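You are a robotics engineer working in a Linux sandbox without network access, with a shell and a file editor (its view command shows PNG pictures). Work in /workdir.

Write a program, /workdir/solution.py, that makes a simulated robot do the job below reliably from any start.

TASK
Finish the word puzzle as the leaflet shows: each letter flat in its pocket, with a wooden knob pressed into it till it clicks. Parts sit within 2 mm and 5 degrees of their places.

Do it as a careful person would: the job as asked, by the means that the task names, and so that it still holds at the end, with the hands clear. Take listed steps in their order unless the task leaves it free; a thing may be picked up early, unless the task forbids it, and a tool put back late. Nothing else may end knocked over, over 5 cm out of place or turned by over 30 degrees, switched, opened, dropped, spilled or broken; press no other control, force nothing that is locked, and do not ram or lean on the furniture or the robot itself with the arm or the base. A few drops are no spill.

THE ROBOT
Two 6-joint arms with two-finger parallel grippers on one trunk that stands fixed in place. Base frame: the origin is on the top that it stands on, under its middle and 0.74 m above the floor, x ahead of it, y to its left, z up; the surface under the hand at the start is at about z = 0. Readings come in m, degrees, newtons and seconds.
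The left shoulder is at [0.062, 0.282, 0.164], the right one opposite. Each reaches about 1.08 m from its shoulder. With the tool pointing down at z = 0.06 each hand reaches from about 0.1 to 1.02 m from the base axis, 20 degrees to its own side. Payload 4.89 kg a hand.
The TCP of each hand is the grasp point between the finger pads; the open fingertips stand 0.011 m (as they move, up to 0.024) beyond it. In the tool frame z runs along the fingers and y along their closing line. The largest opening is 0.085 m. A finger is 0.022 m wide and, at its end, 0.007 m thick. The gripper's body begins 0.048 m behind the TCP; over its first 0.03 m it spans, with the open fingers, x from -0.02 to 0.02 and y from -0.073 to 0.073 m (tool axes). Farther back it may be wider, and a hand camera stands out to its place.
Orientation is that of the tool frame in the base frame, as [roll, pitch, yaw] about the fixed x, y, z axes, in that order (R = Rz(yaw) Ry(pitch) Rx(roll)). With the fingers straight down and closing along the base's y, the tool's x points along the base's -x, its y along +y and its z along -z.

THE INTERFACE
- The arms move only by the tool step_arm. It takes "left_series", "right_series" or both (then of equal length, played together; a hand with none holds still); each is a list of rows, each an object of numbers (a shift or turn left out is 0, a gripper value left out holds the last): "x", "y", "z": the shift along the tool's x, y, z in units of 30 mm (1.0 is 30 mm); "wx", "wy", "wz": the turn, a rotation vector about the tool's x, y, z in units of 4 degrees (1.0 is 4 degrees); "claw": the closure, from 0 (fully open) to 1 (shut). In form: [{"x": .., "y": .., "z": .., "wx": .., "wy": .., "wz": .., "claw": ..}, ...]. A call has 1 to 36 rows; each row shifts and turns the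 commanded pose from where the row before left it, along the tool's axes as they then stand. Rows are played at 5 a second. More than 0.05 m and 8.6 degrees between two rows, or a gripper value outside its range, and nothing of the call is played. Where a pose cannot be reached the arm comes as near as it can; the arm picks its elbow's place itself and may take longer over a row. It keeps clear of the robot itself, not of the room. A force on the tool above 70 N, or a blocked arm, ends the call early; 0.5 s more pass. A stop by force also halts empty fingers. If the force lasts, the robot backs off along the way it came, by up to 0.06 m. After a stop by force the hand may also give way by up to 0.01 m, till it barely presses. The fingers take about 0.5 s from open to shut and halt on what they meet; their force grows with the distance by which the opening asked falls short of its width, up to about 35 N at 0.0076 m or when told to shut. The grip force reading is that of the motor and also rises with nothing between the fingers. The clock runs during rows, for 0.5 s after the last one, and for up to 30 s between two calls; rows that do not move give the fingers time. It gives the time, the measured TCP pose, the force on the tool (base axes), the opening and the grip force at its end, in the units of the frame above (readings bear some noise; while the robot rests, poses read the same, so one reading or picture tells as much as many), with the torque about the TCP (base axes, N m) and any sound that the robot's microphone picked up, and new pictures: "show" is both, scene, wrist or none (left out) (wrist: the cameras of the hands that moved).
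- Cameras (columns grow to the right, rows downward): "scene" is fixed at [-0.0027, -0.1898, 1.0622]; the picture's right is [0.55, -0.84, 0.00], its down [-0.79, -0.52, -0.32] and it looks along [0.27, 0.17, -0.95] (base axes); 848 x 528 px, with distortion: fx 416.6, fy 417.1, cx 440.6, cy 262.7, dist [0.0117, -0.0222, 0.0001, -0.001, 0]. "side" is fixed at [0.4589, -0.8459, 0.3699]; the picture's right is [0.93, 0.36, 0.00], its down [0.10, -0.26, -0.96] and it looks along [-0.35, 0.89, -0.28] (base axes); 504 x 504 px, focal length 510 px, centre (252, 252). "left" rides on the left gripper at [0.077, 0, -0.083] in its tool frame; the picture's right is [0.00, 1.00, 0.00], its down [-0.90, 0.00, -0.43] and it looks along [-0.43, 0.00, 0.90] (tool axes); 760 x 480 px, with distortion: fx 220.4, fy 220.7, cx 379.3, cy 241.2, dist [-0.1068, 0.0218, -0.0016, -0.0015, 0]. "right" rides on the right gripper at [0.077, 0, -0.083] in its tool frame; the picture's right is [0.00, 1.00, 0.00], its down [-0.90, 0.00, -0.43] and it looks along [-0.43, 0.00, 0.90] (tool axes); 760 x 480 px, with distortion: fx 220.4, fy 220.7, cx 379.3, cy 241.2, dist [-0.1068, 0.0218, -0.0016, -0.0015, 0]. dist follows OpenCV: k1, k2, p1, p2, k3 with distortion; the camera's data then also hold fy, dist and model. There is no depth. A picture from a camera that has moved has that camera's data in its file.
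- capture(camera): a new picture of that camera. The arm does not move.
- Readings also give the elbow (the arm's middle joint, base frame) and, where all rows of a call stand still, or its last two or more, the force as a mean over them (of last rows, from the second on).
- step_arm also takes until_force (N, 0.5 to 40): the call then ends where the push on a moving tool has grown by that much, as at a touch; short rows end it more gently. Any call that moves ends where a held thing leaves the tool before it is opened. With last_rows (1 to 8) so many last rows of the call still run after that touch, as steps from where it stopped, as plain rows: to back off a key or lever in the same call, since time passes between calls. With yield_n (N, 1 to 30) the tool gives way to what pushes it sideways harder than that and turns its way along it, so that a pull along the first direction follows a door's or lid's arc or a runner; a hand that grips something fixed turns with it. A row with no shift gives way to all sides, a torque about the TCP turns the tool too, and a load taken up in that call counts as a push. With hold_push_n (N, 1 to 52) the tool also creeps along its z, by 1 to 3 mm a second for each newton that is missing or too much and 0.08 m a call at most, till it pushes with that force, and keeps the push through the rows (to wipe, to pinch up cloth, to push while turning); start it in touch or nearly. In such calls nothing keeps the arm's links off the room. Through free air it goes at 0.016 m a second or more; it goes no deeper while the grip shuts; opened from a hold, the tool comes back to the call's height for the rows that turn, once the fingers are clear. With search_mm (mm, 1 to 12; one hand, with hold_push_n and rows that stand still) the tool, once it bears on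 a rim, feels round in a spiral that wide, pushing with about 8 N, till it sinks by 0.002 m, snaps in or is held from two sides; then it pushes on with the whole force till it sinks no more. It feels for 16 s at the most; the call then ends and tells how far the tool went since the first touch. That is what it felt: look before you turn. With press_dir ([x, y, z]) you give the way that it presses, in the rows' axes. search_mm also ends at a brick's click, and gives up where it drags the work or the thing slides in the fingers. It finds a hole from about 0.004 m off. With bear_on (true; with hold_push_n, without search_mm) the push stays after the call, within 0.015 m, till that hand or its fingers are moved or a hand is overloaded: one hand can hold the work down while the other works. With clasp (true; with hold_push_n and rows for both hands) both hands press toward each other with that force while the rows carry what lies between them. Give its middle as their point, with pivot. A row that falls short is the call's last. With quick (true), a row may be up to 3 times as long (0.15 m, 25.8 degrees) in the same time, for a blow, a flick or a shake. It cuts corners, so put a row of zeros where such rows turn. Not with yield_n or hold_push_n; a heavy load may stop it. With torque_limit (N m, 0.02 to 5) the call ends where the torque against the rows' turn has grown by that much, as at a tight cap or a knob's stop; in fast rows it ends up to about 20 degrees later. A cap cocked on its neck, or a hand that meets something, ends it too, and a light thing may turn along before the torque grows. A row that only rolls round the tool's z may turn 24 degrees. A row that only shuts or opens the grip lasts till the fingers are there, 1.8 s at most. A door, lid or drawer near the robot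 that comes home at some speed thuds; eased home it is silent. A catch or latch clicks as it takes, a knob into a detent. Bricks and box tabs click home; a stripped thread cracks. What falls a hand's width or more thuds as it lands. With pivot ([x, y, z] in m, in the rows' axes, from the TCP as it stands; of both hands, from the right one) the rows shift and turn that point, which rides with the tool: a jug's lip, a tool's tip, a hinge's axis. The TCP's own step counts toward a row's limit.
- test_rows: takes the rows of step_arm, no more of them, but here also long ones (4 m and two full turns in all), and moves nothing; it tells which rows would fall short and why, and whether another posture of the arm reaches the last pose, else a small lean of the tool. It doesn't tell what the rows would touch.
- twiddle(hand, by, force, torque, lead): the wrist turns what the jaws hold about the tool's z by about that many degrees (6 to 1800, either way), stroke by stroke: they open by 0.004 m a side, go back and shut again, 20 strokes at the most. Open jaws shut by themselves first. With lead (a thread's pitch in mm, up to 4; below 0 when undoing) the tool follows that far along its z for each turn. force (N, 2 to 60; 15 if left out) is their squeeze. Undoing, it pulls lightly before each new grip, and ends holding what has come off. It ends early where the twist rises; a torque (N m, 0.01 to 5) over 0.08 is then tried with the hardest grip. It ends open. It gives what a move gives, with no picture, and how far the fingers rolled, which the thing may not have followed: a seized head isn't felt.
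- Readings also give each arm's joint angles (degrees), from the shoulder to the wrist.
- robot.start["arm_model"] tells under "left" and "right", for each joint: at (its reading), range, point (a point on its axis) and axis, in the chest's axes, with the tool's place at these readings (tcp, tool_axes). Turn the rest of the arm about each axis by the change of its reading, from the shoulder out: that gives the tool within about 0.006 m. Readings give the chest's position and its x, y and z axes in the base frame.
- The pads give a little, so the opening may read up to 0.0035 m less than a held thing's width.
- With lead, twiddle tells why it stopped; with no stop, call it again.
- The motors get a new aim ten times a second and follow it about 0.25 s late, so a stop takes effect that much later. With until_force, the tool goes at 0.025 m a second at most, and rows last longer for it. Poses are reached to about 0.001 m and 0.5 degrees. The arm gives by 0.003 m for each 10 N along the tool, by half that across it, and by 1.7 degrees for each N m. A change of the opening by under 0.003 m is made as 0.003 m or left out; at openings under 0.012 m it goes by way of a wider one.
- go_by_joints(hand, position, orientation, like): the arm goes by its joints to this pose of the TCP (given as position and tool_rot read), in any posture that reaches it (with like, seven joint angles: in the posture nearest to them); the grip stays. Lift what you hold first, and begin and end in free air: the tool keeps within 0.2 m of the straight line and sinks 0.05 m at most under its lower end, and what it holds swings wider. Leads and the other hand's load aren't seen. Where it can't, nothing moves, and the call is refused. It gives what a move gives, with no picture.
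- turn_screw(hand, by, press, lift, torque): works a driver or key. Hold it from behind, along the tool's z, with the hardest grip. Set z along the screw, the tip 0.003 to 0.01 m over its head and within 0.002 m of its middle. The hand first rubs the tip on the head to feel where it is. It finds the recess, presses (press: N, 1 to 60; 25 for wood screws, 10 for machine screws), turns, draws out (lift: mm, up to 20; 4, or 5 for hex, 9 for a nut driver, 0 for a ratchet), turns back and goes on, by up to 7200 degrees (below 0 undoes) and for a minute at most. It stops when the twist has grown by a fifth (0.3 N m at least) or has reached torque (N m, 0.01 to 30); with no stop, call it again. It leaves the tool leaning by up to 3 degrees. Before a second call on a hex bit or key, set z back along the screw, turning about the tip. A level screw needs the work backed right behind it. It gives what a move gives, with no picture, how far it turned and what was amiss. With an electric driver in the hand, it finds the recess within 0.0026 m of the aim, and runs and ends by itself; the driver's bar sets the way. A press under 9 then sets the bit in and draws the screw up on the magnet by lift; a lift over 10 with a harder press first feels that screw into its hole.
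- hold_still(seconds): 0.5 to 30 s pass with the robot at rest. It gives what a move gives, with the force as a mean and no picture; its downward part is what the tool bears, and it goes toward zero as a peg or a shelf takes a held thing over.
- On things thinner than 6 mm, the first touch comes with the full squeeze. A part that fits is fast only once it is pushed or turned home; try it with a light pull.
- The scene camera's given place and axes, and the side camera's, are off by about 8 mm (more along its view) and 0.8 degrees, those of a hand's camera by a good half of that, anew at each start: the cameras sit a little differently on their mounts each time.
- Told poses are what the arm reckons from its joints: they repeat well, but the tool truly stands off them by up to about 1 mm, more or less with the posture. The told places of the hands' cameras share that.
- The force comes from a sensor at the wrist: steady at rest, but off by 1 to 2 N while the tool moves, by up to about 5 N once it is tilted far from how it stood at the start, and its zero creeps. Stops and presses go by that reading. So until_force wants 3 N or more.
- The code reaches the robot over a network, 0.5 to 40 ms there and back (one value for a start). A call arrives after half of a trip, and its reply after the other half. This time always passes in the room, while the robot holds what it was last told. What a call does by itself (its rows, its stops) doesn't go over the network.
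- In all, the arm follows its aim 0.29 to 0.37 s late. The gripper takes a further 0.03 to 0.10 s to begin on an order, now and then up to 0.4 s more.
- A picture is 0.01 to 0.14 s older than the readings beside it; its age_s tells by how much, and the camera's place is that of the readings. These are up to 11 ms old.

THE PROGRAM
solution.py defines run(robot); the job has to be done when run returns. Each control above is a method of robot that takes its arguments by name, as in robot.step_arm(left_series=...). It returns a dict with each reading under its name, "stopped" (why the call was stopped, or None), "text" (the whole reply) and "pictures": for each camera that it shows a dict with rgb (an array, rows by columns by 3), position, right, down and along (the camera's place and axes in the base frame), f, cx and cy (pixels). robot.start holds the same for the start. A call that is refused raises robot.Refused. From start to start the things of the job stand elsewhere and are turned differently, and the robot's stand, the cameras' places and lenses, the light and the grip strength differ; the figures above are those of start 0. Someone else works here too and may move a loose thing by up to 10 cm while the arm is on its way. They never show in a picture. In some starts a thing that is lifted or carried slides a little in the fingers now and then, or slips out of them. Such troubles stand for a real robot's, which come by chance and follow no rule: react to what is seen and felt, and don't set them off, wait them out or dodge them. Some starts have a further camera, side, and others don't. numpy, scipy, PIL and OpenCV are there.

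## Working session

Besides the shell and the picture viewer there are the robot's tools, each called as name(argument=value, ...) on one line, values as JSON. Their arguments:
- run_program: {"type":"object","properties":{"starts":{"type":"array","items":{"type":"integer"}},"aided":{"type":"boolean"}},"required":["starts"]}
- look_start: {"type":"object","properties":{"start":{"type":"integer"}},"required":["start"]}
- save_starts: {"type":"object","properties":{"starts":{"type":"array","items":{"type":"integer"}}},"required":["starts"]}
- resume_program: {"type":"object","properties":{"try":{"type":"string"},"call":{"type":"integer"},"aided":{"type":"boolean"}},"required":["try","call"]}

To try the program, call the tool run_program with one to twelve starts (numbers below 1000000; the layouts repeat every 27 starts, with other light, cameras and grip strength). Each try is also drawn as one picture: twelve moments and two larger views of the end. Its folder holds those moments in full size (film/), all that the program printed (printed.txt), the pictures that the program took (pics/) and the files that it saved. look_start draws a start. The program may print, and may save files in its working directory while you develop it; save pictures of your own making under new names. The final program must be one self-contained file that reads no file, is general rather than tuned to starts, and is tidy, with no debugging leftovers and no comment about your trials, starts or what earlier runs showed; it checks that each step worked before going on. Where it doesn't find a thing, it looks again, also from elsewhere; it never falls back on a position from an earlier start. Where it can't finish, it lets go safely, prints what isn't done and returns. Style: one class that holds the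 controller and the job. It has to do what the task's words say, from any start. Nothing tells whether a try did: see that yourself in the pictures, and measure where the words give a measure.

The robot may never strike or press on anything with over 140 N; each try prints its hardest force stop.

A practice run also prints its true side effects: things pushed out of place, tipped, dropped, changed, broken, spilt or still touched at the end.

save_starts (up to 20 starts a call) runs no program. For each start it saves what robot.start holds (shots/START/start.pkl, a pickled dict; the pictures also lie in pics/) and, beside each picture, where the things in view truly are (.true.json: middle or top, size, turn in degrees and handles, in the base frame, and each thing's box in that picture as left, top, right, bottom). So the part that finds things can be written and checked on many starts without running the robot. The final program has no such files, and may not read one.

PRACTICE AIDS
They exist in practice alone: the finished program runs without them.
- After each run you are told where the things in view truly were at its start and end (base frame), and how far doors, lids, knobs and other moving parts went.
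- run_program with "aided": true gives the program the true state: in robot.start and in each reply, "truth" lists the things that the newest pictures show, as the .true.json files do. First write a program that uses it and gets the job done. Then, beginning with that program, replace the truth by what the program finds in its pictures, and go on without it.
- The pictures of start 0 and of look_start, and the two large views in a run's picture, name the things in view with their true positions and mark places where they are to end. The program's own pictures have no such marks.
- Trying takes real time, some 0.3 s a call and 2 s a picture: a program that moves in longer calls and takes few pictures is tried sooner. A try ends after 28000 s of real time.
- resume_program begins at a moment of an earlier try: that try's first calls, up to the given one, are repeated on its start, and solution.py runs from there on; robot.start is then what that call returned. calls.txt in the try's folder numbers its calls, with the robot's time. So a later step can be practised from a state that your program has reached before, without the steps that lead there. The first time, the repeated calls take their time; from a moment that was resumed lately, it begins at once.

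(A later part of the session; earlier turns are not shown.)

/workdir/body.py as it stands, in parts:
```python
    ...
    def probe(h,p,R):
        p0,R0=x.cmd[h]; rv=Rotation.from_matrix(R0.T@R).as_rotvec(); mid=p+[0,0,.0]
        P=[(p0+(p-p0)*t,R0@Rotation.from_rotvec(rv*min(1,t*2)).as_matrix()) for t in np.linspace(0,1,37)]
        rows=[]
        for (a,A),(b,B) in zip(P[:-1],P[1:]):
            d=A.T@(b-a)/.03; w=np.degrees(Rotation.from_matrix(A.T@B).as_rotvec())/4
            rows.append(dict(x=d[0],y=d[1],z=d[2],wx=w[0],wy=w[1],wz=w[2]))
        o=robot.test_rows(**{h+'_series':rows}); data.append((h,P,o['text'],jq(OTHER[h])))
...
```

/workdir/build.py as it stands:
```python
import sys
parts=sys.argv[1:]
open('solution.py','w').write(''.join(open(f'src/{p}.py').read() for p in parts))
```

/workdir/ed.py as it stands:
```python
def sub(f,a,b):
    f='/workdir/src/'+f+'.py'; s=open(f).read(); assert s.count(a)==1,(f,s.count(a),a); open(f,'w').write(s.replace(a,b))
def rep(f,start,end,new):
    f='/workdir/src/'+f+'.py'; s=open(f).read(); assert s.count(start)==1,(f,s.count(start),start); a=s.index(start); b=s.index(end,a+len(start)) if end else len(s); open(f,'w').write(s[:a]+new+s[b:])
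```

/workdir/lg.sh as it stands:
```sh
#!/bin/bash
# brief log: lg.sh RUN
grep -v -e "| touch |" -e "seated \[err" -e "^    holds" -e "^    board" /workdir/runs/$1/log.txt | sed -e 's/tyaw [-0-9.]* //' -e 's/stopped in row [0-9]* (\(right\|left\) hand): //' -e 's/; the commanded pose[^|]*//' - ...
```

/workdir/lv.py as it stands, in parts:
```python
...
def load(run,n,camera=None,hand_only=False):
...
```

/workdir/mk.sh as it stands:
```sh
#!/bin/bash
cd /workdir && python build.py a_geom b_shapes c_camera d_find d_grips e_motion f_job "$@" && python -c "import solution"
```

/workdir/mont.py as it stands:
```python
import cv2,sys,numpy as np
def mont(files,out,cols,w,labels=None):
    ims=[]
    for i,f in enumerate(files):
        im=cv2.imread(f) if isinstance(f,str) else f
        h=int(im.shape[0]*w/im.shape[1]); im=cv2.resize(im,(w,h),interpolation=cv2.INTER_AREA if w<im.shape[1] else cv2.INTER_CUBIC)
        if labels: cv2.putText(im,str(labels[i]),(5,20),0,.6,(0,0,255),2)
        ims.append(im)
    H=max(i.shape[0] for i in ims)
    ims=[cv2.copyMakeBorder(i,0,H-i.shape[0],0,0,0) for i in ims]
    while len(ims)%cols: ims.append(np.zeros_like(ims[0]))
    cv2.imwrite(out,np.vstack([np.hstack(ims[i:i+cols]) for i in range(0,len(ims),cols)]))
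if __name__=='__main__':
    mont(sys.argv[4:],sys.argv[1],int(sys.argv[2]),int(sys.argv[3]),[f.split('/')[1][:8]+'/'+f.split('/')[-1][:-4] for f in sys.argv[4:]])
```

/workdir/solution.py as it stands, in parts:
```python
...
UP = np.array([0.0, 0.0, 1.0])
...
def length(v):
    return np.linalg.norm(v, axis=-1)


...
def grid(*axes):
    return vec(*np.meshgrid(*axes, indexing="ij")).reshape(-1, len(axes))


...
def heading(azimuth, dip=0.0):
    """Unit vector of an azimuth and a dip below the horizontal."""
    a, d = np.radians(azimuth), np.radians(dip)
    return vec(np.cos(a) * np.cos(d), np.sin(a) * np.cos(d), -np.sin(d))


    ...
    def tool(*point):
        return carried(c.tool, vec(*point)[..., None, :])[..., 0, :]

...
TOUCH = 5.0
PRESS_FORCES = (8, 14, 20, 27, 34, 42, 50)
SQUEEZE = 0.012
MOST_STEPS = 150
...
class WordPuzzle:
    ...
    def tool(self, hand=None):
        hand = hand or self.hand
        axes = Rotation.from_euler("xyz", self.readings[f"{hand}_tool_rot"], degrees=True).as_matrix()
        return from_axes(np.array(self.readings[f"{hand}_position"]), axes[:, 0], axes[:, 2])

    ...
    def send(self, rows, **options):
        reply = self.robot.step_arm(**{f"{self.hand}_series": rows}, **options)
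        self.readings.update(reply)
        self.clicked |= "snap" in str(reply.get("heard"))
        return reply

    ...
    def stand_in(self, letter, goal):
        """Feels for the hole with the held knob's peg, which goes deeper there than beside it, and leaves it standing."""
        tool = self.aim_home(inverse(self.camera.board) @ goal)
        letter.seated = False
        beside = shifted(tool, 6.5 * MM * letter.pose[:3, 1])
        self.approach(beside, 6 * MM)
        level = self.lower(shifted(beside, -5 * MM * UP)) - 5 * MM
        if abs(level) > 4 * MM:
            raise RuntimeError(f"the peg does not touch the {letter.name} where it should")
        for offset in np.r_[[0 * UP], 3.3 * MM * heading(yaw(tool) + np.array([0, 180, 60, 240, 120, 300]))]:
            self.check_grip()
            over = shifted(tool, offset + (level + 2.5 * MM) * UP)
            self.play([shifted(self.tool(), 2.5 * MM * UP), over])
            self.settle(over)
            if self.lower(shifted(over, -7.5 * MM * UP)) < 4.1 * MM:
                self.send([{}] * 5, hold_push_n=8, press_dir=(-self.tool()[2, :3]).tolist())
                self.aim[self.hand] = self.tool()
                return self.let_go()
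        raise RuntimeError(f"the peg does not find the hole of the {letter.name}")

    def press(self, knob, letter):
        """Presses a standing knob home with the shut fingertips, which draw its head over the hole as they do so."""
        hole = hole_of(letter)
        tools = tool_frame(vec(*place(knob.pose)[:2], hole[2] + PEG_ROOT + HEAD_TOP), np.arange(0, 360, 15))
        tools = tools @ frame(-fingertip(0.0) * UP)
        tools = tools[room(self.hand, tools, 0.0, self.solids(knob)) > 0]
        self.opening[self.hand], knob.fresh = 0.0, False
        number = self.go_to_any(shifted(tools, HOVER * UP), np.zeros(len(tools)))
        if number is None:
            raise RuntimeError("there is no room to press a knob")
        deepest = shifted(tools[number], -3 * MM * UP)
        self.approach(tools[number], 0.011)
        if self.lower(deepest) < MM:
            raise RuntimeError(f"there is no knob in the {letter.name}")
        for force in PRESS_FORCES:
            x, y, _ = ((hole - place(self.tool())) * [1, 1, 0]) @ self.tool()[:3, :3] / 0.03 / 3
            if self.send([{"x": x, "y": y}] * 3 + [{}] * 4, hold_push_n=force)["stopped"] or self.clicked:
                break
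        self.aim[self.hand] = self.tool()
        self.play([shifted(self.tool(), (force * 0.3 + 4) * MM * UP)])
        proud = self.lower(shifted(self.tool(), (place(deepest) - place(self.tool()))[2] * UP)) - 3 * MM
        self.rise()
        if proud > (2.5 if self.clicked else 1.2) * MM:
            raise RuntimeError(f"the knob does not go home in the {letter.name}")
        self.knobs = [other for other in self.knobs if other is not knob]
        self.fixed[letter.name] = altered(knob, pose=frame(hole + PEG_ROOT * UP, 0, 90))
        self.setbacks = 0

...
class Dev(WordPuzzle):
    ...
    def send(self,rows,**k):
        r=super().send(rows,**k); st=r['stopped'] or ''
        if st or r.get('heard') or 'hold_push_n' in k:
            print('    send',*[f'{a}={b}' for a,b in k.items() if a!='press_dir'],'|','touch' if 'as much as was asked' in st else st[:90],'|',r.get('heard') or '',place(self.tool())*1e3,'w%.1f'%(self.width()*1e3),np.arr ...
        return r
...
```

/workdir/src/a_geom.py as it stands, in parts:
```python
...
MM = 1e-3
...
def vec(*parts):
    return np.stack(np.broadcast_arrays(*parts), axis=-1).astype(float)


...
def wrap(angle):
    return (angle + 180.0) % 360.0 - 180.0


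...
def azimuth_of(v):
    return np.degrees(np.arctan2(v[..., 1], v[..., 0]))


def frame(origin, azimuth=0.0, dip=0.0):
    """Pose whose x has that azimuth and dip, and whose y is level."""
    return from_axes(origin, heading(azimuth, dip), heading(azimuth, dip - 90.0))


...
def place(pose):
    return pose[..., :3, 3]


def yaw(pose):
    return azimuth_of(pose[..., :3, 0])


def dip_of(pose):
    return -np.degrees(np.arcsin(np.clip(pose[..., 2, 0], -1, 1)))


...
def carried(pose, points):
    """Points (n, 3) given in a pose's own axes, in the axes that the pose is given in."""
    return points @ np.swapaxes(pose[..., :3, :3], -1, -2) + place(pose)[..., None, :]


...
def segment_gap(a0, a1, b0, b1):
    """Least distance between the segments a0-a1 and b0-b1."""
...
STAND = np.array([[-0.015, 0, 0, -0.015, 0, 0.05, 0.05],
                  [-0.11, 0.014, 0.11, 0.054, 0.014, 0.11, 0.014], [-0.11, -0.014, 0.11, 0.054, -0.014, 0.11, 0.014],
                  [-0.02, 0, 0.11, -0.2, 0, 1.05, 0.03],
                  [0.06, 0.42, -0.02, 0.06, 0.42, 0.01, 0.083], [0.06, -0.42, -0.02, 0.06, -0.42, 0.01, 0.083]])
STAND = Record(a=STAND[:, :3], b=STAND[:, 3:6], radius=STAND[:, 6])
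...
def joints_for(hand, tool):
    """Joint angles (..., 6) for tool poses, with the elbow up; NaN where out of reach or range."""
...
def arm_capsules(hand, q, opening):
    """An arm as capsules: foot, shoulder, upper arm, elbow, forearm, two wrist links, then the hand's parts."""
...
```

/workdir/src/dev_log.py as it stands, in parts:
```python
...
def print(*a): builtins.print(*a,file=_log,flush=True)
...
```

```bash
cd /workdir && cat > u25.py <<'EOF'
from lv import *
import re
P=pickle.load(open('runs/021_start7/probe.pkl','rb'))
out=[]
for hand,T,q,t in P:
    m=re.search(r'fall short: row 2 \(.*short by ([.0-9]+) m and ([.0-9]+) deg',t)
    if m and float(m[2])<2:
        B=T@frame(vec(0,0,-float(m[1]))); qq=joints_for(hand,B)
        if np.isnan(qq[0]): continue
        arm=arm_capsules(hand,qq[None],.03)
        g=(segment_gap(arm.a[0,4:,None],arm.b[0,4:,None],STAND.a[:4],STAND.b[:4])-arm.radius[4:,None]-STAND.radius[:4]).min(1)*1e3
        p=place(B)*1e3; out.append((np.hypot(p[0]+15,p[1]),f"{hand[0]} s{float(m[1])*1e3:.0f} r{np.hypot(p[0]+15,p[1]):.0f} {p.round()} az{wrap(yaw(B)-azimuth_of(p+[15,0,0])):.0f} lean{-dip_of(B):.0f} g{g.round().astype(int)[3:]} q{qq.round().astype(int)[1:5]}"))
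print(len(out))
for _,s in sorted(out)[::2]: print(s)
EOF
python u25.py
```

```text
144
l s46 r76 [-19.  76.  65.] az36 lean-21 g[ 34 107  25  19  11  31] q[ -5 151 162 103]
r s9 r78 [-26. -78.  31.] az49 lean-11 g[22 95 17  6  1 29] q[ -4 151 153  81]
r s31 r81 [-18. -81.  52.] az-123 lean13 g[28 -1 71  5 34  4] q[-10 150 144  77]
l s51 r83 [32. 68. 66.] az-15 lean-30 g[ 43 107  46  17  35  17] q[-14 154 138  60]
r s56 r84 [62. 33. 71.] az-141 lean29 g[31 26 67 18 12 13] q[ 19 107  98  86]
r s25 r84 [-12. -84.  39.] az-110 lean49 g[40 36 76 18 40  6] q[ -2 153 123  49]
l s11 r86 [-31.  84.  32.] az106 lean24 g[35 17 65  3  2 40] q[ -6 154 148  66]
r s45 r87 [ 30. -75.  67.] az-121 lean-2 g[23 19 45 -8 42  0] q[ -8 143 136  92]
r s49 r88 [ 67. -33.  64.] az168 lean32 g[30 31 69 19 22 15] q[ -4 146 136  58]
l s30 r88 [-7. 88. 36.] az109 lean63 g[48 51 81 23 11 44] q[  9 148 106  46]
r s55 r89 [39. 70. 66.] az-114 lean38 g[59 40 88 33 47 16] q[ 29  96  92 109]
r s30 r90 [ 24. -81.  48.] az-100 lean29 g[  8  33  34 -15  45   8] q[  0 138 115  71]
r s6 r91 [ 19. -84.  28.] az38 lean-1 g[20 77 20  5 13 38] q[ -3 147 145  89]
l s52 r92 [70. 35. 62.] az-159 lean40 g[41 42 80 31 23 26] q[ -5 153 142  50]
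l s43 r92 [ 65. -45.  54.] az-177 lean42 g[41 37 83 31 40 25] q[ 23 108  95  68]
r s40 r92 [ 57. -57.  54.] az-169 lean36 g[39 38 81 24 41 22] q[ -5 148 129  56]
l s14 r92 [76. 16. 30.] az177 lean57 g[ 55  30 102  52  39  41] q[ 19 129 103  51]
r s14 r93 [77.  8. 28.] az180 lean63 g[ 63  39 110  59  42  42] q[ 28 116  89  53]
r s50 r93 [ 43. -73.  57.] az-151 lean46 g[50 53 89 26 48 27] q[ -5 149 117  51]
r s31 r93 [65. 47. 45.] az174 lean43 g[42 30 87 34 32 41] q[ 24 109  96  67]
r s31 r94 [ 70. -40.  40.] az-179 lean53 g[53 36 98 46 42 41] q[  8 143 117  46]
r s54 r94 [64. 50. 63.] az141 lean40 g[31 46 68 11  6 38] q[ 14 123 115  56]
r s28 r94 [ 77. -17.  36.] az180 lean61 g[ 60  40 104  54  43  43] q[ 19 130 101  48]
r s24 r94 [ 71. -40.  34.] az167 lean61 g[ 67  45 111  61  39  47] q[ 10 152 126  37]
r s52 r95 [ 79. -15.  64.] az142 lean37 g[33 41 71 20 12 27] q[ -2 150 149  53]
l s56 r96 [ 50. -70.  52.] az122 lean57 g[77 67 98 45 23 53] q[ 43  80  67 107]
r s62 r96 [ 79. -17.  61.] az140 lean51 g[44 47 83 32 19 32] q[  2 156 151  39]
l s28 r96 [ 79. -16.  45.] az160 lean35 g[29 22 76 25 29 37] q[ 19 115 102  73]
l s20 r96 [ 72. -40.  32.] az-173 lean59 g[ 62  39 108  56  46  42] q[ 32 106  84  59]
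r s47 r96 [76. 31. 62.] az123 lean32 g[ 21  41  54 -11  -4  30] q[  6 139 145  58]
l s24 r97 [ 63. -57.  34.] az155 lean61 g[ 79  57 118  71  37  51] q[44 83 66 83]
l s19 r97 [82. -6. 31.] az-171 lean63 g[ 67  44 112  61  48  43] q[ 25 123  95  48]
l s46 r97 [78. 29. 57.] az26 lean-41 g[ 42 118  33  34  28  32] q[ -2 152 143  49]
l s41 r98 [75. 38. 57.] az114 lean31 g[ 14  40  48 -19  -4  34] q[ 12 121 103  81]
r s35 r98 [67. 54. 42.] az164 lean55 g[ 58  43 101  47  41  50] q[ 30 106  87  59]
r s24 r98 [71. 47. 40.] az155 lean40 g[36 25 83 29 30 50] q[ 19 119 111  60]
l s8 r99 [44. 79. 30.] az56 lean6 g[  4  94 -10   4  10  48] q[  0 142 135  90]
l s35 r99 [83.  7. 39.] az165 lean61 g[ 63  46 106  54  43  49] q[ 26 115  86  58]
l s34 r99 [83.  8. 54.] az-122 lean21 g[10 24 51 -5 34 -2] q[  0 147 157  72]
l s49 r99 [ 68. -54.  45.] az151 lean62 g[ 77  62 117  68  38  51] q[43 82 64 84]
r s5 r99 [70. 50. 27.] az57 lean-12 g[ 7 98 -8 15 17 45] q[ 18 118 125  93]
l s36 r99 [67. 55. 38.] az141 lean64 g[ 57  42 101  44  34  56] q[ 22 125  89  57]
l s28 r99 [84.  8. 37.] az-162 lean57 g[ 59  39 103  52  52  42] q[ 15 137 114  43]
r s28 r99 [84. 10. 37.] az-163 lean57 g[ 59  39 104  53  52  42] q[ 29 108  84  65]
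l s45 r99 [ 84. -13.  55.] az71 lean-42 g[17 86 23 -3  0 37] q[  9 155 180  51]
r s16 r100 [ 20. -93.  38.] az-68 lean13 g[15 74 12  2 50  9] q[ -3 141 127  84]
r s24 r100 [84. 13. 37.] az-162 lean51 g[51 31 97 46 51 41] q[ 27 109  89  68]
r s51 r100 [81. 26. 46.] az-158 lean61 g[ 64  52 105  55  45  41] q[35 96 72 71]
l s36 r100 [83. 20. 40.] az110 lean60 g[32 28 79 20 23 51] q[34 99 73 85]
l s41 r100 [78. 36. 42.] az157 lean61 g[ 61  46 103  51  41  52] q[ 21 125  91  55]
r s4 r100 [ 21. -93.  26.] az-106 lean21 g[23 37 53  9 54 15] q[ -3 146 130  73]
l s41 r100 [ 70. -53.  40.] az135 lean64 g[ 80  62 112  60  33  57] q[46 78 61 92]
l s14 r101 [23. 93. 30.] az100 lean55 g[28 40 76 18 19 56] q[ 14 134  98  62]
r s8 r101 [ 35. -87.  30.] az-91 lean-8 g[28 72 30  1 54  9] q[ -3 150 152  95]
l s41 r101 [ 85. -16.  41.] az153 lean62 g[ 64  48 106  55  41  51] q[35 98 73 71]
r s6 r101 [56. 72. 26.] az110 lean42 g[16 28 66  9 22 57] q[ 19 132 141  49]
r s26 r102 [66. 61. 38.] az103 lean52 g[19 25 67  7 18 57] q[ 19 142 159  38]
r s26 r102 [ 86. -15.  35.] az-103 lean60 g[31 22 80 23 56 22] q[36 96 72 91]
r s30 r102 [79. 40. 36.] az-140 lean61 g[ 71  51 115  64  57  37] q[42 85 66 85]
r s51 r102 [87.  1. 49.] az-154 lean58 g[59 48 99 47 45 35] q[ 29 106  80  67]
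r s35 r103 [84. 26. 40.] az148 lean59 g[ 61  44 104  45  40  53] q[ 20 129 109  42]
l s4 r103 [ 53. -77.  24.] az-107 lean58 g[33 24 84 25 59 24] q[ 24 131 132  36]
l s10 r103 [43. 85. 30.] az95 lean-36 g[39 74 49  2 10 55] q[ 13 155 187 121]
l s49 r103 [88.  1. 46.] az142 lean61 g[58 47 99 45 36 50] q[ 33 100  74  73]
l s8 r105 [  1. 103.  30.] az26 lean16 g[ 7 98 -3 15 20 45] q[  1 139 124  89]
r s7 r105 [87. 24. 26.] az-101 lean59 g[52 27 86 25 60 24] q[ 41  88  71 104]
l s17 r105 [ 74. -56.  32.] az90 lean55 g[49 39 73 12 18 59] q[ 39  90  80 119]
l s4 r106 [90. 16. 26.] az-121 lean12 g[-4 -3 49  1 48 17] q[  5 144 157  81]
l s15 r108 [ 80. -51.  37.] az82 lean9 g[  5  30  50 -11   8  52] q[ 16 121 131  97]
r s13 r108 [ 89. -30.  34.] az-90 lean17 g[ -5  37  25 -15  46   4] q[ 10 127 121  92]
r s10 r109 [ 67. -71.  30.] az-94 lean33 g[ 2 40 46 -6 61 17] q[ 12 126 106  82]
r s7 r109 [94.  0. 27.] az-97 lean49 g[26 16 78 20 63 25] q[33 99 83 99]
```

```bash
cd /workdir && cat > u26.py <<'EOF'
from lv import *
import re
from scipy.optimize import differential_evolution as de
P=pickle.load(open('runs/021_start7/probe.pkl','rb'))
B=[];OK=[]
for hand,T,q,t in P:
    m=re.search(r'fall short: row 2 \(.*short by ([.0-9]+) m and ([.0-9]+) deg',t)
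    if m and float(m[2])<2: B.append(T@frame(vec(0,0,-float(m[1]))))
    elif 'every' in t: OK.append(T)
B=np.array(B);OK=np.array(OK)
def gap(x,T):
    z0,z1,cx,h0,cx1,h1,R=x*MM
    a=carried(T,vec(0,0,[z0,z1])); return (segment_gap(a[:,0],a[:,1],vec(cx,0,h0),vec(cx1,0,h1))-R)*1e3
def cost(x): return np.sum(np.minimum(np.abs(gap(x,B)),8))+np.sum(np.minimum(np.maximum(-gap(x,OK),0),8))
r=de(cost,[(-40,30),(-250,-30),(-40,20),(-30,50),(-60,40),(20,200),(60,130)],seed=0,maxiter=150)
print(r.x,r.fun); print(np.sort(gap(r.x,B)).round()[::4]); print(np.sort(gap(r.x,OK)).round()[:20])
EOF
python u26.py
```

```text
[  24.25 -158.05  -25.56   20.23   17.43  108.22   78.29] 634.9593953876087
[-14. -10.  -7.  -6.  -4.  -3.  -3.  -3.  -2.  -2.  -1.  -1.  -1.  -0.  -0.   0.   0.   1.   1.   2.   2.   2.   3.   4.   4.   5.   5.   6.   7.   8.  10.  11.  14.  16.  20.  22.  25.]
[-6. -5. -5. -5. -4. -4. -3. -1. -0.  0.  1.  1.  2.  3.  4.  4.  4.  5.  6.  7.]
```

```bash
cd /workdir && python - <<'EOF'
from ed import *
sub('f_job','''        for offset in np.r_[[0 * UP], 3.3 * MM * heading(yaw(tool) + np.array([0, 180, 60, 240, 120, 300]))]:
''','''        for offset in carried(frame(0 * UP, yaw(tool)), PECKS):
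''')
sub('f_job','< 4.1 * MM:','< 4.2 * MM:')
sub('e_motion','''SQUEEZE =''','''# Where a peg feels for its hole, in turn; x is the hand camera's line of sight, along which it tells least.
PECKS = np.array(sorted(grid(range(-3, 4), range(-2, 3)) @ [[1.6, 0, 0], [0.8, 1.4, 0]] * MM,
                        key=lambda offset: length(offset * [0.7, 1, 0]))[:21])
SQUEEZE =''')
sub('f_job','''            x, y, _ = ((hole - place(self.tool())) * [1, 1, 0]) @ self.tool()[:3, :3] / 0.03 / 3
            if self.send([{"x": x, "y": y}] * 3 + [{}] * 4, hold_push_n=force)["stopped"] or self.clicked:
''','''            rocking = hole + 2 * MM * heading(np.arange(0, 361 * (force > 25), 30))
            path = np.r_[np.linspace(place(self.tool()), hole, 4), rocking, [hole] * 5]
            rows = [{"x": x, "y": y} for x, y, _ in (np.diff(path, axis=0) * [1, 1, 0] @ self.tool()[:3, :3] / 0.03).tolist()]
            if self.send(rows, hold_push_n=force)["stopped"] or self.clicked:
''')
sub('f_job','''which draw its head over the hole as they do so."""''','''which draw its head over the hole and rock it if it jams."""''')
sub('e_motion','PRESS_FORCES = (8, 14, 20, 27, 34, 42, 50)','PRESS_FORCES = (8, 14, 19, 24, 28, 35, 42, 50)')
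EOF
./mk.sh dev_log && python -c "
from solution import *
print((PECKS*1e3).round(1)[:,:2].tolist())"
```

```text
(no output)
```

run_program(starts=[12,13,14,15,16,17,18,19,20,21,22,23], aided=true)

```text
start 12: the program ran to its end; ended at 1189 s after 772 calls; force stops 0; side effects: none; picture: runs/022_start12/film.png
truly, at the start (base frame, m): red letter middle [0.155, -0.169, 0.006], turned -6.0 degrees; yellow letter middle [0.323, 0.278, 0.006], turned 123.0 degrees; green letter middle [0.095, 0.295, 0.006], turned 30.0 degrees; blue letter middle [0.278, -0.252, 0.006], turned 49.0 degrees; wooden knob middle [0.106, 0.045, 0.006], turned 161.0 degrees; wooden knob middle [0.3, -0.002, 0.006], turned 142.0 degrees; wooden knob middle [0.304, 0.111, 0.006], turned -179.0 degrees; wooden knob middle [0.378, 0.099, 0.006], turned 163.0 degrees; brown supply box middle [0.57, 0.58, 0.05], turned -85.0 degrees; leaflet middle [0.549, 0.084, 0.133], turned -92.0 degrees; white supply box middle [0.3, 0.56, 0.028], turned -87.0 degrees; knob block middle [0.335, 0.06, 0.009], turned -90.0 degrees
truly, at the end (base frame, m): red letter middle [0.214, 0.159, 0.011], turned -90.0 degrees; yellow letter middle [0.213, 0.095, 0.011], turned -90.0 degrees; green letter middle [0.214, 0.028, 0.011], turned -90.0 degrees; blue letter middle [0.214, -0.035, 0.011], turned -90.0 degrees; wooden knob middle [0.207, 0.174, 0.024], turned 1.0 degrees; wooden knob middle [0.214, -0.035, 0.024], turned 165.0 degrees; wooden knob middle [0.205, 0.109, 0.024], turned -15.0 degrees; wooden knob middle [0.228, 0.028, 0.024], turned 142.0 degrees; puzzle board middle [0.214, 0.06, 0.006], turned -90.0 degrees; knob block middle [0.333, 0.06, 0.009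], turned -89.0 degrees; leaflet middle [0.549, 0.084, 0.133], turned -92.0 degrees
done PLAY t 1189.3 pics 214 cpu 81

start 13: the program ran to its end; ended at 765 s after 488 calls; force stops 0; side effects: none; picture: runs/022_start13/film.png
truly, at the start (base frame, m): red letter middle [0.421, 0.003, 0.006], turned -97.0 degrees; yellow letter middle [0.081, 0.294, 0.006], turned -51.0 degrees; green letter middle [0.426, 0.121, 0.006], turned -20.0 degrees; blue letter middle [0.309, -0.058, 0.006], turned 93.0 degrees; wooden knob middle [0.193, 0.03, 0.018], turned 84.0 degrees; wooden knob middle [0.263, -0.119, 0.006], turned -96.0 degrees; wooden knob middle [0.378, 0.294, 0.007], turned 106.0 degrees; wooden knob middle [0.148, 0.0, 0.006], turned 88.0 degrees; leaflet middle [0.595, 0.218, 0.133], turned -86.0 degrees; brown supply box middle [0.57, 0.68, 0.05], turned -85.0 degrees; white supply box middle [0.3, 0.66, 0.028], turned -87.0 degrees; knob block middle [0.335, 0.16, 0.009], turned -90.0 degrees; white supply box middle [0.56, -0.37, 0.05], turned -92.0 degrees; puzzle board middle [0.215, 0.16, 0.006], turned -90.0 degrees
truly, at the end (base frame, m): red letter middle [0.215, 0.259, 0.011], turned -90.0 degrees; yellow letter middle [0.216, 0.196, 0.011], turned -90.0 degrees; green letter middle [0.215, 0.128, 0.011], turned -90.0 degrees; blue letter middle [0.215, 0.065, 0.011], turned -89.0 degrees; wooden knob middle [0.208, 0.21, 0.024], turned -92.0 degrees; wooden knob middle [0.215, 0.065, 0.024], turned 15.0 degrees; wooden knob middle [0.229, 0.128, 0.024], turned 138.0 degrees; wooden knob middle [0.209, 0.274, 0.024], turned -60.0 degrees; puzzle board middle [0.215, 0.161, 0.006], turned -90.0 degrees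; knob block middle [0.335, 0.16, 0.009], turned -90.0 degrees; leaflet middle [0.595, 0.218, 0.133], turned -86.0 degrees
done PLAY t 765.3 pics 106 cpu 54

start 14: the program ran to its end; ended at 447 s after 282 calls; force stops 0; side effects: none; picture: runs/022_start14/film.png
truly, at the start (base frame, m): red letter middle [0.101, -0.054, 0.006], turned -8.0 degrees; yellow letter middle [0.191, 0.383, 0.006], turned -90.0 degrees; green letter middle [0.321, 0.34, 0.006], turned -167.0 degrees; blue letter middle [0.012, 0.132, 0.006], turned 17.0 degrees; wooden knob middle [0.367, -0.065, 0.006], turned 21.0 degrees; wooden knob middle [0.159, 0.228, 0.018], turned 29.0 degrees; wooden knob middle [0.3, -0.108, 0.006], turned -26.0 degrees; wooden knob middle [0.339, 0.149, 0.006], turned -152.0 degrees; leaflet middle [0.525, 0.211, 0.133], turned -94.0 degrees; brown supply box middle [0.52, 0.68, 0.05], turned -85.0 degrees; white supply box middle [0.51, -0.37, 0.05], turned -92.0 degrees
truly, at the end (base frame, m): red letter middle [0.049, -0.064, 0.006], turned -24.0 degrees; yellow letter middle [0.191, 0.383, 0.006], turned -90.0 degrees; green letter middle [0.321, 0.34, 0.006], turned -167.0 degrees; blue letter middle [0.012, 0.132, 0.006], turned 17.0 degrees; wooden knob middle [0.367, -0.065, 0.006], turned 21.0 degrees; wooden knob middle [0.233, -0.059, 0.007], turned 68.0 degrees; wooden knob middle [0.3, -0.108, 0.006], turned -26.0 degrees; wooden knob middle [0.339, 0.149, 0.006], turned -152.0 degrees; puzzle board middle [0.165, 0.16, 0.006], turned -90.0 degrees; brown supply box middle [0.26, -0.34, 0.028], turned -94.0 degrees; knob block middle [0.285, 0.16, 0.009], turned -90.0 degrees
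done  t 447.3 pics 69 cpu 26

start 15: the program ran to its end; ended at 662 s after 449 calls; force stops 0; side effects: none; picture: runs/022_start15/film.png
truly, at the start (base frame, m): red letter middle [0.278, -0.152, 0.006], turned -68.0 degrees; yellow letter middle [0.483, 0.164, 0.006], turned -95.0 degrees; green letter middle [0.262, 0.349, 0.006], turned 24.0 degrees; blue letter middle [0.148, -0.116, 0.006], turned 34.0 degrees; wooden knob middle [0.463, 0.052, 0.006], turned -3.0 degrees; wooden knob middle [0.145, 0.264, 0.006], turned 73.0 degrees; wooden knob middle [0.196, 0.066, 0.01], turned -111.0 degrees; wooden knob middle [0.45, 0.313, 0.006], turned 169.0 degrees; brown supply box middle [0.62, 0.63, 0.05], turned -85.0 degrees; leaflet middle [0.645, 0.117, 0.133], turned -91.0 degrees; white supply box middle [0.35, 0.61, 0.028], turned -87.0 degrees; knob block middle [0.385, 0.11, 0.009], turned -90.0 degrees; puzzle board middle [0.265, 0.11, 0.006], turned -90.0 degrees
truly, at the end (base frame, m): red letter middle [0.264, 0.208, 0.011], turned -90.0 degrees; yellow letter middle [0.265, 0.145, 0.011], turned -90.0 degrees; green letter middle [0.264, 0.079, 0.011], turned -90.0 degrees; blue letter middle [0.265, 0.014, 0.011], turned -90.0 degrees; wooden knob middle [0.257, 0.159, 0.024], turned -119.0 degrees; wooden knob middle [0.258, 0.223, 0.024], turned 180.0 degrees; wooden knob middle [0.199, 0.064, 0.009], turned -46.0 degrees; wooden knob middle [0.278, 0.079, 0.024], turned 105.0 degrees; puzzle board middle [0.265, 0.11, 0.006], turned -90.0 degrees; knob block middle [0.385, 0.11, 0.009], turned -90.0 degrees; leaflet middle [0.645, 0.117, 0.133], turned -91.0 degrees
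done PLA t 662.5 pics 131 cpu 85

start 16: the program ran to its end; ended at 650 s after 400 calls; force stops 0; side effects: none; picture: runs/022_start16/film.png
truly, at the start (base frame, m): red letter middle [0.082, 0.095, 0.006], turned -93.0 degrees; yellow letter middle [0.264, 0.405, 0.006], turned -69.0 degrees; green letter middle [0.43, 0.439, 0.006], turned -178.0 degrees; blue letter middle [0.193, -0.13, 0.006], turned 62.0 degrees; wooden knob middle [0.403, 0.502, 0.006], turned 173.0 degrees; wooden knob middle [0.47, 0.285, 0.006], turned 52.0 degrees; wooden knob middle [0.176, 0.241, 0.006], turned 171.0 degrees; wooden knob middle [0.297, 0.031, 0.006], turned 154.0 degrees; leaflet middle [0.62, 0.163, 0.133], turned -89.0 degrees; white supply box middle [0.35, 0.71, 0.028], turned -87.0 degrees; knob block middle [0.385, 0.21, 0.009], turned -90.0 degrees; puzzle board middle [0.265, 0.21, 0.006], turned -90.0 degrees; brown supply box middle [0.62, 0.73, 0.05], turned -85.0 degrees; brown supply box middle [0.36, -0.29, 0.028], turned -94.0 degrees; white supply box middle [0.61, -0.32, 0.05], turned -92.0 degrees
truly, at the end (base frame, m): red letter middle [0.264, 0.309, 0.011], turned -89.0 degrees; yellow letter middle [0.264, 0.245, 0.011], turned -90.0 degrees; green letter middle [0.265, 0.179, 0.011], turned -90.0 degrees; blue letter middle [0.264, 0.115, 0.011], turned -90.0 degrees; wooden knob middle [0.279, 0.179, 0.024], turned 92.0 degrees; wooden knob middle [0.264, 0.116, 0.024], turned 167.0 degrees; wooden knob middle [0.258, 0.324, 0.024], turned -90.0 degrees; wooden knob middle [0.256, 0.259, 0.024], turned -15.0 degrees; puzzle board middle [0.264, 0.211, 0.006], turned -90.0 degrees; knob block middle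 [0.385, 0.21, 0.009], turned -90.0 degrees; leaflet middle [0.62, 0.163, 0.133], turned -89.0 degrees; white supply box middle [0.35, 0.71, 0.028], turned -87.0 degrees
done PLAY t 649.8 pics 88 cpu 49

start 17: the program ran to its end; ended at 668 s after 433 calls; force stops 0; side effects: none; picture: runs/022_start17/film.png
truly, at the start (base frame, m): red letter middle [0.18, -0.14, 0.006], turned 111.0 degrees; yellow letter middle [0.475, 0.264, 0.006], turned -147.0 degrees; green letter middle [0.262, 0.4, 0.006], turned 179.0 degrees; blue letter middle [0.385, -0.179, 0.006], turned 119.0 degrees; wooden knob middle [0.361, -0.042, 0.006], turned 135.0 degrees; wooden knob middle [0.303, 0.075, 0.018], turned -155.0 degrees; wooden knob middle [0.38, 0.4, 0.007], turned -29.0 degrees; wooden knob middle [0.303, -0.044, 0.007], turned -125.0 degrees; leaflet middle [0.627, -0.009, 0.133], turned -95.0 degrees; brown supply box middle [0.62, 0.63, 0.05], turned -85.0 degrees; knob block middle [0.385, 0.11, 0.009], turned -90.0 degrees; white supply box middle [0.35, 0.61, 0.028], turned -87.0 degrees; puzzle board middle [0.265, 0.11, 0.006], turned -90.0 degrees
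truly, at the end (base frame, m): red letter middle [0.265, 0.209, 0.011], turned -91.0 degrees; yellow letter middle [0.266, 0.145, 0.011], turned -90.0 degrees; green letter middle [0.266, 0.079, 0.011], turned -89.0 degrees; blue letter middle [0.266, 0.015, 0.011], turned -90.0 degrees; wooden knob middle [0.259, 0.224, 0.024], turned -44.0 degrees; wooden knob middle [0.258, 0.159, 0.024], turned -30.0 degrees; wooden knob middle [0.266, 0.015, 0.024], turned -16.0 degrees; wooden knob middle [0.28, 0.079, 0.024], turned -30.0 degrees; puzzle board middle [0.265, 0.111, 0.006], turned -90.0 degrees; knob block middle [0.385, 0.11, 0.009], turned -90.0 degrees; leaflet middle [0.627, -0.009, 0.133], turned -95.0 degrees
done PLAY t 668.0 pics 92 cpu 55

start 18: the program ran to its end; ended at 595 s after 395 calls; force stops 0; side effects: none; picture: runs/022_start18/film.png
truly, at the start (base frame, m): red letter middle [0.35, -0.035, 0.006], turned 6.0 degrees; yellow letter middle [0.184, 0.388, 0.006], turned 90.0 degrees; green letter middle [0.489, 0.337, 0.006], turned -91.0 degrees; blue letter middle [0.476, 0.022, 0.006], turned -112.0 degrees; wooden knob middle [0.39, 0.304, 0.006], turned 168.0 degrees; wooden knob middle [0.289, 0.082, 0.013], turned 119.0 degrees; wooden knob middle [0.422, 0.158, 0.006], turned 52.0 degrees; wooden knob middle [0.212, -0.089, 0.006], turned -51.0 degrees; brown supply box middle [0.62, 0.68, 0.05], turned -85.0 degrees; white supply box middle [0.35, 0.66, 0.028], turned -87.0 degrees; leaflet middle [0.665, 0.116, 0.133], turned -90.0 degrees; knob block middle [0.385, 0.16, 0.009], turned -90.0 degrees; puzzle board middle [0.265, 0.16, 0.006], turned -90.0 degrees
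truly, at the end (base frame, m): red letter middle [0.265, 0.259, 0.011], turned -91.0 degrees; yellow letter middle [0.264, 0.195, 0.011], turned -90.0 degrees; green letter middle [0.264, 0.128, 0.011], turned -91.0 degrees; blue letter middle [0.264, 0.065, 0.011], turned -90.0 degrees; wooden knob middle [0.256, 0.209, 0.024], turned 180.0 degrees; wooden knob middle [0.278, 0.128, 0.024], turned -15.0 degrees; wooden knob middle [0.26, 0.274, 0.024], turned 170.0 degrees; wooden knob middle [0.264, 0.065, 0.024], turned 44.0 degrees; puzzle board middle [0.265, 0.16, 0.006], turned -90.0 degrees; knob block middle [0.385, 0.16, 0.009], turned -90.0 degrees; leaflet middle [0.665, 0.116, 0.133], turned -90.0 degrees
done PLAY t 594.8 pics 86 cpu 44

start 19: the program ran to its end; ended at 644 s after 420 calls; force stops 0; side effects: none; picture: runs/022_start19/film.png
truly, at the start (base frame, m): red letter middle [0.322, -0.123, 0.006], turned -91.0 degrees; yellow letter middle [0.302, 0.384, 0.006], turned 136.0 degrees; green letter middle [0.438, 0.303, 0.006], turned 7.0 degrees; blue letter middle [0.103, -0.008, 0.006], turned 26.0 degrees; wooden knob middle [0.486, -0.01, 0.006], turned -27.0 degrees; wooden knob middle [0.279, -0.015, 0.018], turned 153.0 degrees; wooden knob middle [0.378, 0.235, 0.007], turned -34.0 degrees; wooden knob middle [0.396, -0.166, 0.006], turned 13.0 degrees; leaflet middle [0.627, 0.18, 0.133], turned -95.0 degrees; knob block middle [0.385, 0.11, 0.009], turned -90.0 degrees; brown supply box middle [0.62, 0.63, 0.05], turned -85.0 degrees; white supply box middle [0.61, -0.42, 0.05], turned -92.0 degrees; white supply box middle [0.35, 0.61, 0.028], turned -87.0 degrees; brown supply box middle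 [0.36, -0.39, 0.028], turned -94.0 degrees; puzzle board middle [0.265, 0.11, 0.006], turned -90.0 degrees
truly, at the end (base frame, m): red letter middle [0.265, 0.208, 0.011], turned -90.0 degrees; yellow letter middle [0.266, 0.145, 0.011], turned -89.0 degrees; green letter middle [0.266, 0.079, 0.011], turned -90.0 degrees; blue letter middle [0.266, 0.014, 0.011], turned -90.0 degrees; wooden knob middle [0.266, 0.014, 0.024], turned 45.0 degrees; wooden knob middle [0.257, 0.159, 0.024], turned -59.0 degrees; wooden knob middle [0.28, 0.079, 0.024], turned 3.0 degrees; wooden knob middle [0.259, 0.223, 0.024], turned -45.0 degrees; puzzle board middle [0.266, 0.11, 0.006], turned -90.0 degrees; knob block middle [0.385, 0.11, 0.009], turned -90.0 degrees; leaflet middle [0.627, 0.18, 0.133], turned -95.0 degrees
done PLAY t 644.2 pics 93 cpu 58

start 20: the program ran to its end; ended at 666 s after 445 calls; force stops 0; side effects: none; picture: runs/022_start20/film.png
truly, at the start (base frame, m): red letter middle [0.425, -0.033, 0.006], turned 99.0 degrees; yellow letter middle [0.054, 0.281, 0.006], turned -3.0 degrees; green letter middle [0.298, 0.308, 0.006], turned -164.0 degrees; blue letter middle [0.215, -0.204, 0.006], turned 102.0 degrees; wooden knob middle [0.148, 0.213, 0.006], turned 121.0 degrees; wooden knob middle [0.166, -0.126, 0.006], turned 74.0 degrees; wooden knob middle [0.093, 0.083, 0.007], turned -158.0 degrees; wooden knob middle [0.373, -0.16, 0.006], turned -72.0 degrees; brown supply box middle [0.57, 0.58, 0.05], turned -85.0 degrees; leaflet middle [0.597, 0.048, 0.133], turned -93.0 degrees; knob block middle [0.335, 0.06, 0.009], turned -90.0 degrees; white supply box middle [0.3, 0.56, 0.028], turned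 -87.0 degrees; puzzle board middle [0.215, 0.06, 0.006], turned -90.0 degrees
truly, at the end (base frame, m): red letter middle [0.215, 0.159, 0.011], turned -91.0 degrees; yellow letter middle [0.215, 0.096, 0.011], turned -90.0 degrees; green letter middle [0.216, 0.029, 0.011], turned -90.0 degrees; blue letter middle [0.216, -0.035, 0.011], turned -90.0 degrees; wooden knob middle [0.209, 0.174, 0.024], turned -17.0 degrees; wooden knob middle [0.216, -0.035, 0.024], turned -151.0 degrees; wooden knob middle [0.23, 0.029, 0.024], turned 94.0 degrees; wooden knob middle [0.207, 0.11, 0.024], turned -90.0 degrees; puzzle board middle [0.215, 0.061, 0.006], turned -90.0 degrees; knob block middle [0.335, 0.06, 0.009], turned -90.0 degrees; leaflet middle [0.597, 0.048, 0.133], turned -93.0 degrees
done PLAY t 666.2 pics 98 cpu 47

start 21: the program ran to its end; ended at 686 s after 431 calls; force stops 0; side effects: none; picture: runs/022_start21/film.png
truly, at the start (base frame, m): red letter middle [0.111, -0.14, 0.006], turned -153.0 degrees; yellow letter middle [0.198, 0.352, 0.006], turned 1.0 degrees; green letter middle [0.276, 0.343, 0.006], turned 158.0 degrees; blue letter middle [0.256, -0.114, 0.006], turned -1.0 degrees; wooden knob middle [0.168, 0.136, 0.006], turned 72.0 degrees; wooden knob middle [0.238, 0.156, 0.014], turned -54.0 degrees; wooden knob middle [0.195, 0.042, 0.006], turned -133.0 degrees; wooden knob middle [0.404, 0.244, 0.006], turned 159.0 degrees; brown supply box middle [0.62, 0.63, 0.05], turned -85.0 degrees; leaflet middle [0.606, 0.16, 0.133], turned -75.0 degrees; puzzle board middle [0.265, 0.11, 0.006], turned -90.0 degrees; knob block middle [0.371, 0.217, 0.009], turned -98.0 degrees; white supply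 box middle [0.35, 0.61, 0.028], turned -87.0 degrees
truly, at the end (base frame, m): red letter middle [0.265, 0.208, 0.011], turned -91.0 degrees; yellow letter middle [0.266, 0.145, 0.011], turned -90.0 degrees; green letter middle [0.265, 0.078, 0.011], turned -90.0 degrees; blue letter middle [0.265, 0.013, 0.011], turned -90.0 degrees; wooden knob middle [0.259, 0.223, 0.024], turned -104.0 degrees; wooden knob middle [0.258, 0.159, 0.024], turned -5.0 degrees; wooden knob middle [0.279, 0.078, 0.024], turned 15.0 degrees; wooden knob middle [0.265, 0.014, 0.025], turned 135.0 degrees; puzzle board middle [0.265, 0.11, 0.006], turned -90.0 degrees; knob block middle [0.371, 0.217, 0.009], turned -98.0 degrees; leaflet middle [0.606, 0.16, 0.133], turned -75.0 degrees
done PLAY t 686.3 pics 97 cpu 60

start 22: the program ran to its end; ended at 933 s after 612 calls; force stops 0; side effects: none; picture: runs/022_start22/film.png
truly, at the start (base frame, m): red letter middle [0.103, -0.091, 0.006], turned -41.0 degrees; yellow letter middle [0.271, 0.337, 0.006], turned -142.0 degrees; green letter middle [0.341, 0.189, 0.006], turned 171.0 degrees; blue letter middle [0.353, -0.238, 0.006], turned -169.0 degrees; wooden knob middle [0.103, -0.081, 0.017], turned -115.0 degrees; wooden knob middle [0.391, 0.087, 0.006], turned -73.0 degrees; wooden knob middle [0.281, -0.203, 0.006], turned -25.0 degrees; wooden knob middle [0.191, 0.238, 0.006], turned 73.0 degrees; leaflet middle [0.538, 0.16, 0.133], turned -89.0 degrees; white supply box middle [0.56, -0.47, 0.05], turned -92.0 degrees; brown supply box middle [0.31, -0.44, 0.028], turned -94.0 degrees; knob block middle [0.353, 0.01, 0.009], turned -85.0 degrees; brown supply box middle [0.57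, 0.58, 0.05], turned -85.0 degrees
truly, at the end (base frame, m): red letter middle [0.215, 0.16, 0.011], turned -90.0 degrees; yellow letter middle [0.215, 0.096, 0.011], turned -90.0 degrees; green letter middle [0.215, 0.03, 0.011], turned -90.0 degrees; blue letter middle [0.214, -0.036, 0.011], turned -90.0 degrees; wooden knob middle [0.209, 0.175, 0.024], turned -86.0 degrees; wooden knob middle [0.214, -0.036, 0.024], turned -162.0 degrees; wooden knob middle [0.229, 0.03, 0.024], turned -165.0 degrees; wooden knob middle [0.207, 0.11, 0.024], turned 15.0 degrees; puzzle board middle [0.215, 0.061, 0.006], turned -90.0 degrees; knob block middle [0.353, 0.01, 0.009], turned -85.0 degrees; leaflet middle [0.538, 0.16, 0.133], turned -89.0 degrees
done PLAY t 933.2 pics 141 cpu 78

start 23: the program ran to its end; ended at 589 s after 402 calls; force stops 0; side effects: none; picture: runs/022_start23/film.png
truly, at the start (base frame, m): red letter middle [0.137, -0.282, 0.006], turned -124.0 degrees; yellow letter middle [0.078, 0.244, 0.006], turned -48.0 degrees; green letter middle [0.261, 0.348, 0.006], turned -42.0 degrees; blue letter middle [0.306, -0.164, 0.006], turned -137.0 degrees; wooden knob middle [0.402, 0.256, 0.006], turned 19.0 degrees; wooden knob middle [0.069, 0.219, 0.017], turned -143.0 degrees; wooden knob middle [0.413, 0.2, 0.006], turned -37.0 degrees; wooden knob middle [0.18, -0.099, 0.006], turned -31.0 degrees; brown supply box middle [0.57, 0.58, 0.05], turned -85.0 degrees; leaflet middle [0.586, 0.107, 0.133], turned -90.0 degrees; white supply box middle [0.3, 0.56, 0.028], turned -87.0 degrees; knob block middle [0.335, 0.06, 0.009], turned -90.0 degrees
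truly, at the end (base frame, m): red letter middle [0.216, 0.159, 0.011], turned -91.0 degrees; yellow letter middle [0.217, 0.096, 0.011], turned -90.0 degrees; green letter middle [0.216, 0.029, 0.011], turned -90.0 degrees; blue letter middle [0.216, -0.035, 0.011], turned -90.0 degrees; wooden knob middle [0.216, -0.035, 0.024], turned 61.0 degrees; wooden knob middle [0.21, 0.174, 0.024], turned 83.0 degrees; wooden knob middle [0.23, 0.029, 0.024], turned 90.0 degrees; wooden knob middle [0.209, 0.11, 0.024], turned -135.0 degrees; knob block middle [0.335, 0.06, 0.009], turned -90.0 degrees; puzzle board middle [0.216, 0.061, 0.006], turned -90.0 degrees; leaflet middle [0.586, 0.107, 0.133], turned -90.0 degrees
done PLAY t 588.8 pics 89 cpu 47
```

```bash
cd /workdir; cat > sm.sh <<'EOF'
#!/bin/bash
# sm.sh RUNNUMBER: setbacks per start
for d in /workdir/runs/$1_*; do f=$d/log.txt; echo "== ${d##*_}: takes $(grep -c '^take' $f) rolls $(grep -c ROLL $f) left $(grep -c 'take left' $f) noclick $(grep -c 'PRESSED . False' $f) drops $(grep -c 'left the tool' $f) scans $(grep -c '^scan' $f) tf $(grep -c 'travel failed' $f) pecks $(grep -c 'short.*stand_in' $f) lay $(grep -c 'short.*lay_in' $f)"; grep -o 'Setback.*' $f | sed 's/Setback at the//' | uniq -c; done
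EOF
chmod +x sm.sh; ./sm.sh 022; ./lg.sh 022_start14 150 | sed -n '8,45p'
```

```text
== start12: takes 19 rolls 2 left 0 noclick 0 drops 0 scans 8 tf 0 pecks 11 lay 5
      2  A: a part has shifted in the fingers.
      1  A: the peg does not touch the A where it should.
      1  A: a part is not where it was.
      1  A: the hand was held up on its way down.
== start13: takes 14 rolls 0 left 0 noclick 0 drops 2 scans 1 tf 0 pecks 9 lay 5
      3  L: a part has shifted in the fingers.
      1  L: the grip is not the one planned.
== start14: takes 14 rolls 0 left 0 noclick 0 drops 4 scans 1 tf 0 pecks 0 lay 0
      5  P: the grip is not the one planned.
      1  P: a part has slipped out.
      1  P: the grip is not the one planned.
      1  P: a part has slipped out.
      2  P: the grip is not the one planned.
      1  P: a part has shifted in the fingers.
      1  P: the grip is not the one planned.
      1  P: a part has shifted in the fingers.
== start15: takes 9 rolls 0 left 0 noclick 0 drops 1 scans 1 tf 0 pecks 6 lay 4
      1  P: the grip is not the one planned.
      1  P: no grip can be had on a part.
      3  A: no grip can be had on a part.
     13  Y: no grip can be had on a part.
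== start16: takes 10 rolls 0 left 0 noclick 0 drops 0 scans 1 tf 0 pecks 8 lay 6
== start17: takes 11 rolls 0 left 0 noclick 0 drops 0 scans 1 tf 0 pecks 12 lay 6
== start18: takes 9 rolls 1 left 0 noclick 0 drops 0 scans 1 tf 0 pecks 9 lay 4
== start19: takes 11 rolls 0 left 0 noclick 0 drops 0 scans 1 tf 0 pecks 8 lay 4
      1  A: the grip is not the one planned.
== start20: takes 10 rolls 0 left 0 noclick 0 drops 0 scans 2 tf 0 pecks 12 lay 5
== start21: takes 12 rolls 1 left 0 noclick 0 drops 0 scans 1 tf 1 pecks 8 lay 4
      1  L: the arm did not get where it was going.
== start22: takes 14 rolls 5 left 0 noclick 0 drops 3 scans 2 tf 3 pecks 15 lay 4
      3  A: the arm did not get where it was going.
== start23: takes 10 rolls 0 left 0 noclick 0 drops 0 scans 1 tf 0 pecks 8 lay 4
inspect [ 96.3 -51. 5.5] v15-17 t90.8
 P(86.2,-52.8,-0.0 y-8.1 d0.0 r-0.0) [err [-0.1 -0.9 -0.5] tilt 0]
take right P(86.2,-52.8,-0.0 y-8.1 d0.0 r-0.0) az172 lean30 w49.2 open61.2 cost4.4 v18
 <come 0.97> lower short 0.0 take
Setback at the P: the grip is not the one planned.
inspect [ 95.9 -50.4 4.3] v19-21 t110.9
 P(78.6,-51.2,-0.0 y-8.0 d-0.0 r0.0) [err [ 0.4 -1.2 -0.5] tilt 0]
take right P(78.6,-51.2,-0.0 y-8.0 d-0.0 r0.0) az172 lean30 w49.2 open61.2 cost4.4 v22
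 <come 0.97> lower short -0.8 take
Setback at the P: the grip is not the one planned.
inspect [ 87.8 -48.9 4. ] v23-25 t131.4
 P(69.6,-50.6,-0.0 y-7.5 d0.0 r-0.0) [err [ 0.4 -0.5 -0.5] tilt 0]
take right P(69.6,-50.6,-0.0 y-7.5 d0.0 r-0.0) az172 lean30 w49.2 open61.2 cost5.7 v26
 <come 0.99> lower short 0.6 take
 send | the held thing left the tool| [ 95.8 -45.7 33. ] w37.1 [ 2.5 -2.1 12.5]
Setback at the P: the grip is not the one planned.
inspect [ 79.4 -48.7 5.5] v27-29 t154.6
 P(62.0,-49.8,-0.0 y-7.6 d0.0 r-0.0) [err [-0.2 -0.7 -0.5] tilt 0]
take right P(62.0,-49.8,-0.0 y-7.6 d0.0 r-0.0) az172 lean42 w49.2 open61.2 cost6.1 v30
 <come 0.99> lower short 0.3 take
Setback at the P: the grip is not the one planned.
inspect [ 72.1 -48.2 5.5] v31-33 t179.5
 P(47.8,-49.4,-0.0 y-2.2 d0.0 r0.0) [err [ 0.7 -1. -0.5] tilt 0]
take right P(47.8,-49.4,-0.0 y-2.2 d0.0 r0.0) az178 lean42 w49.2 open61.2 cost8.4 v34
 <come 0.94> lower short 0.3 take
Setback at the P: the grip is not the one planned.
inspect [ 57.6 -47.8 5.5] v35-37 t208.5
 P(46.0,-50.8,0.0 y-2.0 d-0.0 r0.0) [err [-0.1 -0.3 -0.5] tilt 0]
take right P(46.0,-50.8,0.0 y-2.0 d-0.0 r0.0) az178 lean42 w49.2 open61.2 cost11.3 v38
 <come 0.94> lower short -0.3 take
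 send | the held thing left the tool| [ 73.7 -44.4 64.7] w38.1 [-2.2 0.8 -1.1]
Setback at the P: a part has slipped out.
inspect [ 54.8 -49. 40. ] v39-41 t233.8
 P(42.5,-51.8,-0.0 y-8.7 d0.0 r0.0) [err [ 0.2 -1.1 -0.5] tilt 0]
take right P(42.5,-51.8,-0.0 y-8.7 d0.0 r0.0) az-9 lean-42 w49.2 open56.2 cost10.3 v42
 <come 0.96> lower short 0.4 take
Setback at the P: the grip is not the one planned.
inspect [ 53. -52. 5.5] v43-45 t263.4
```

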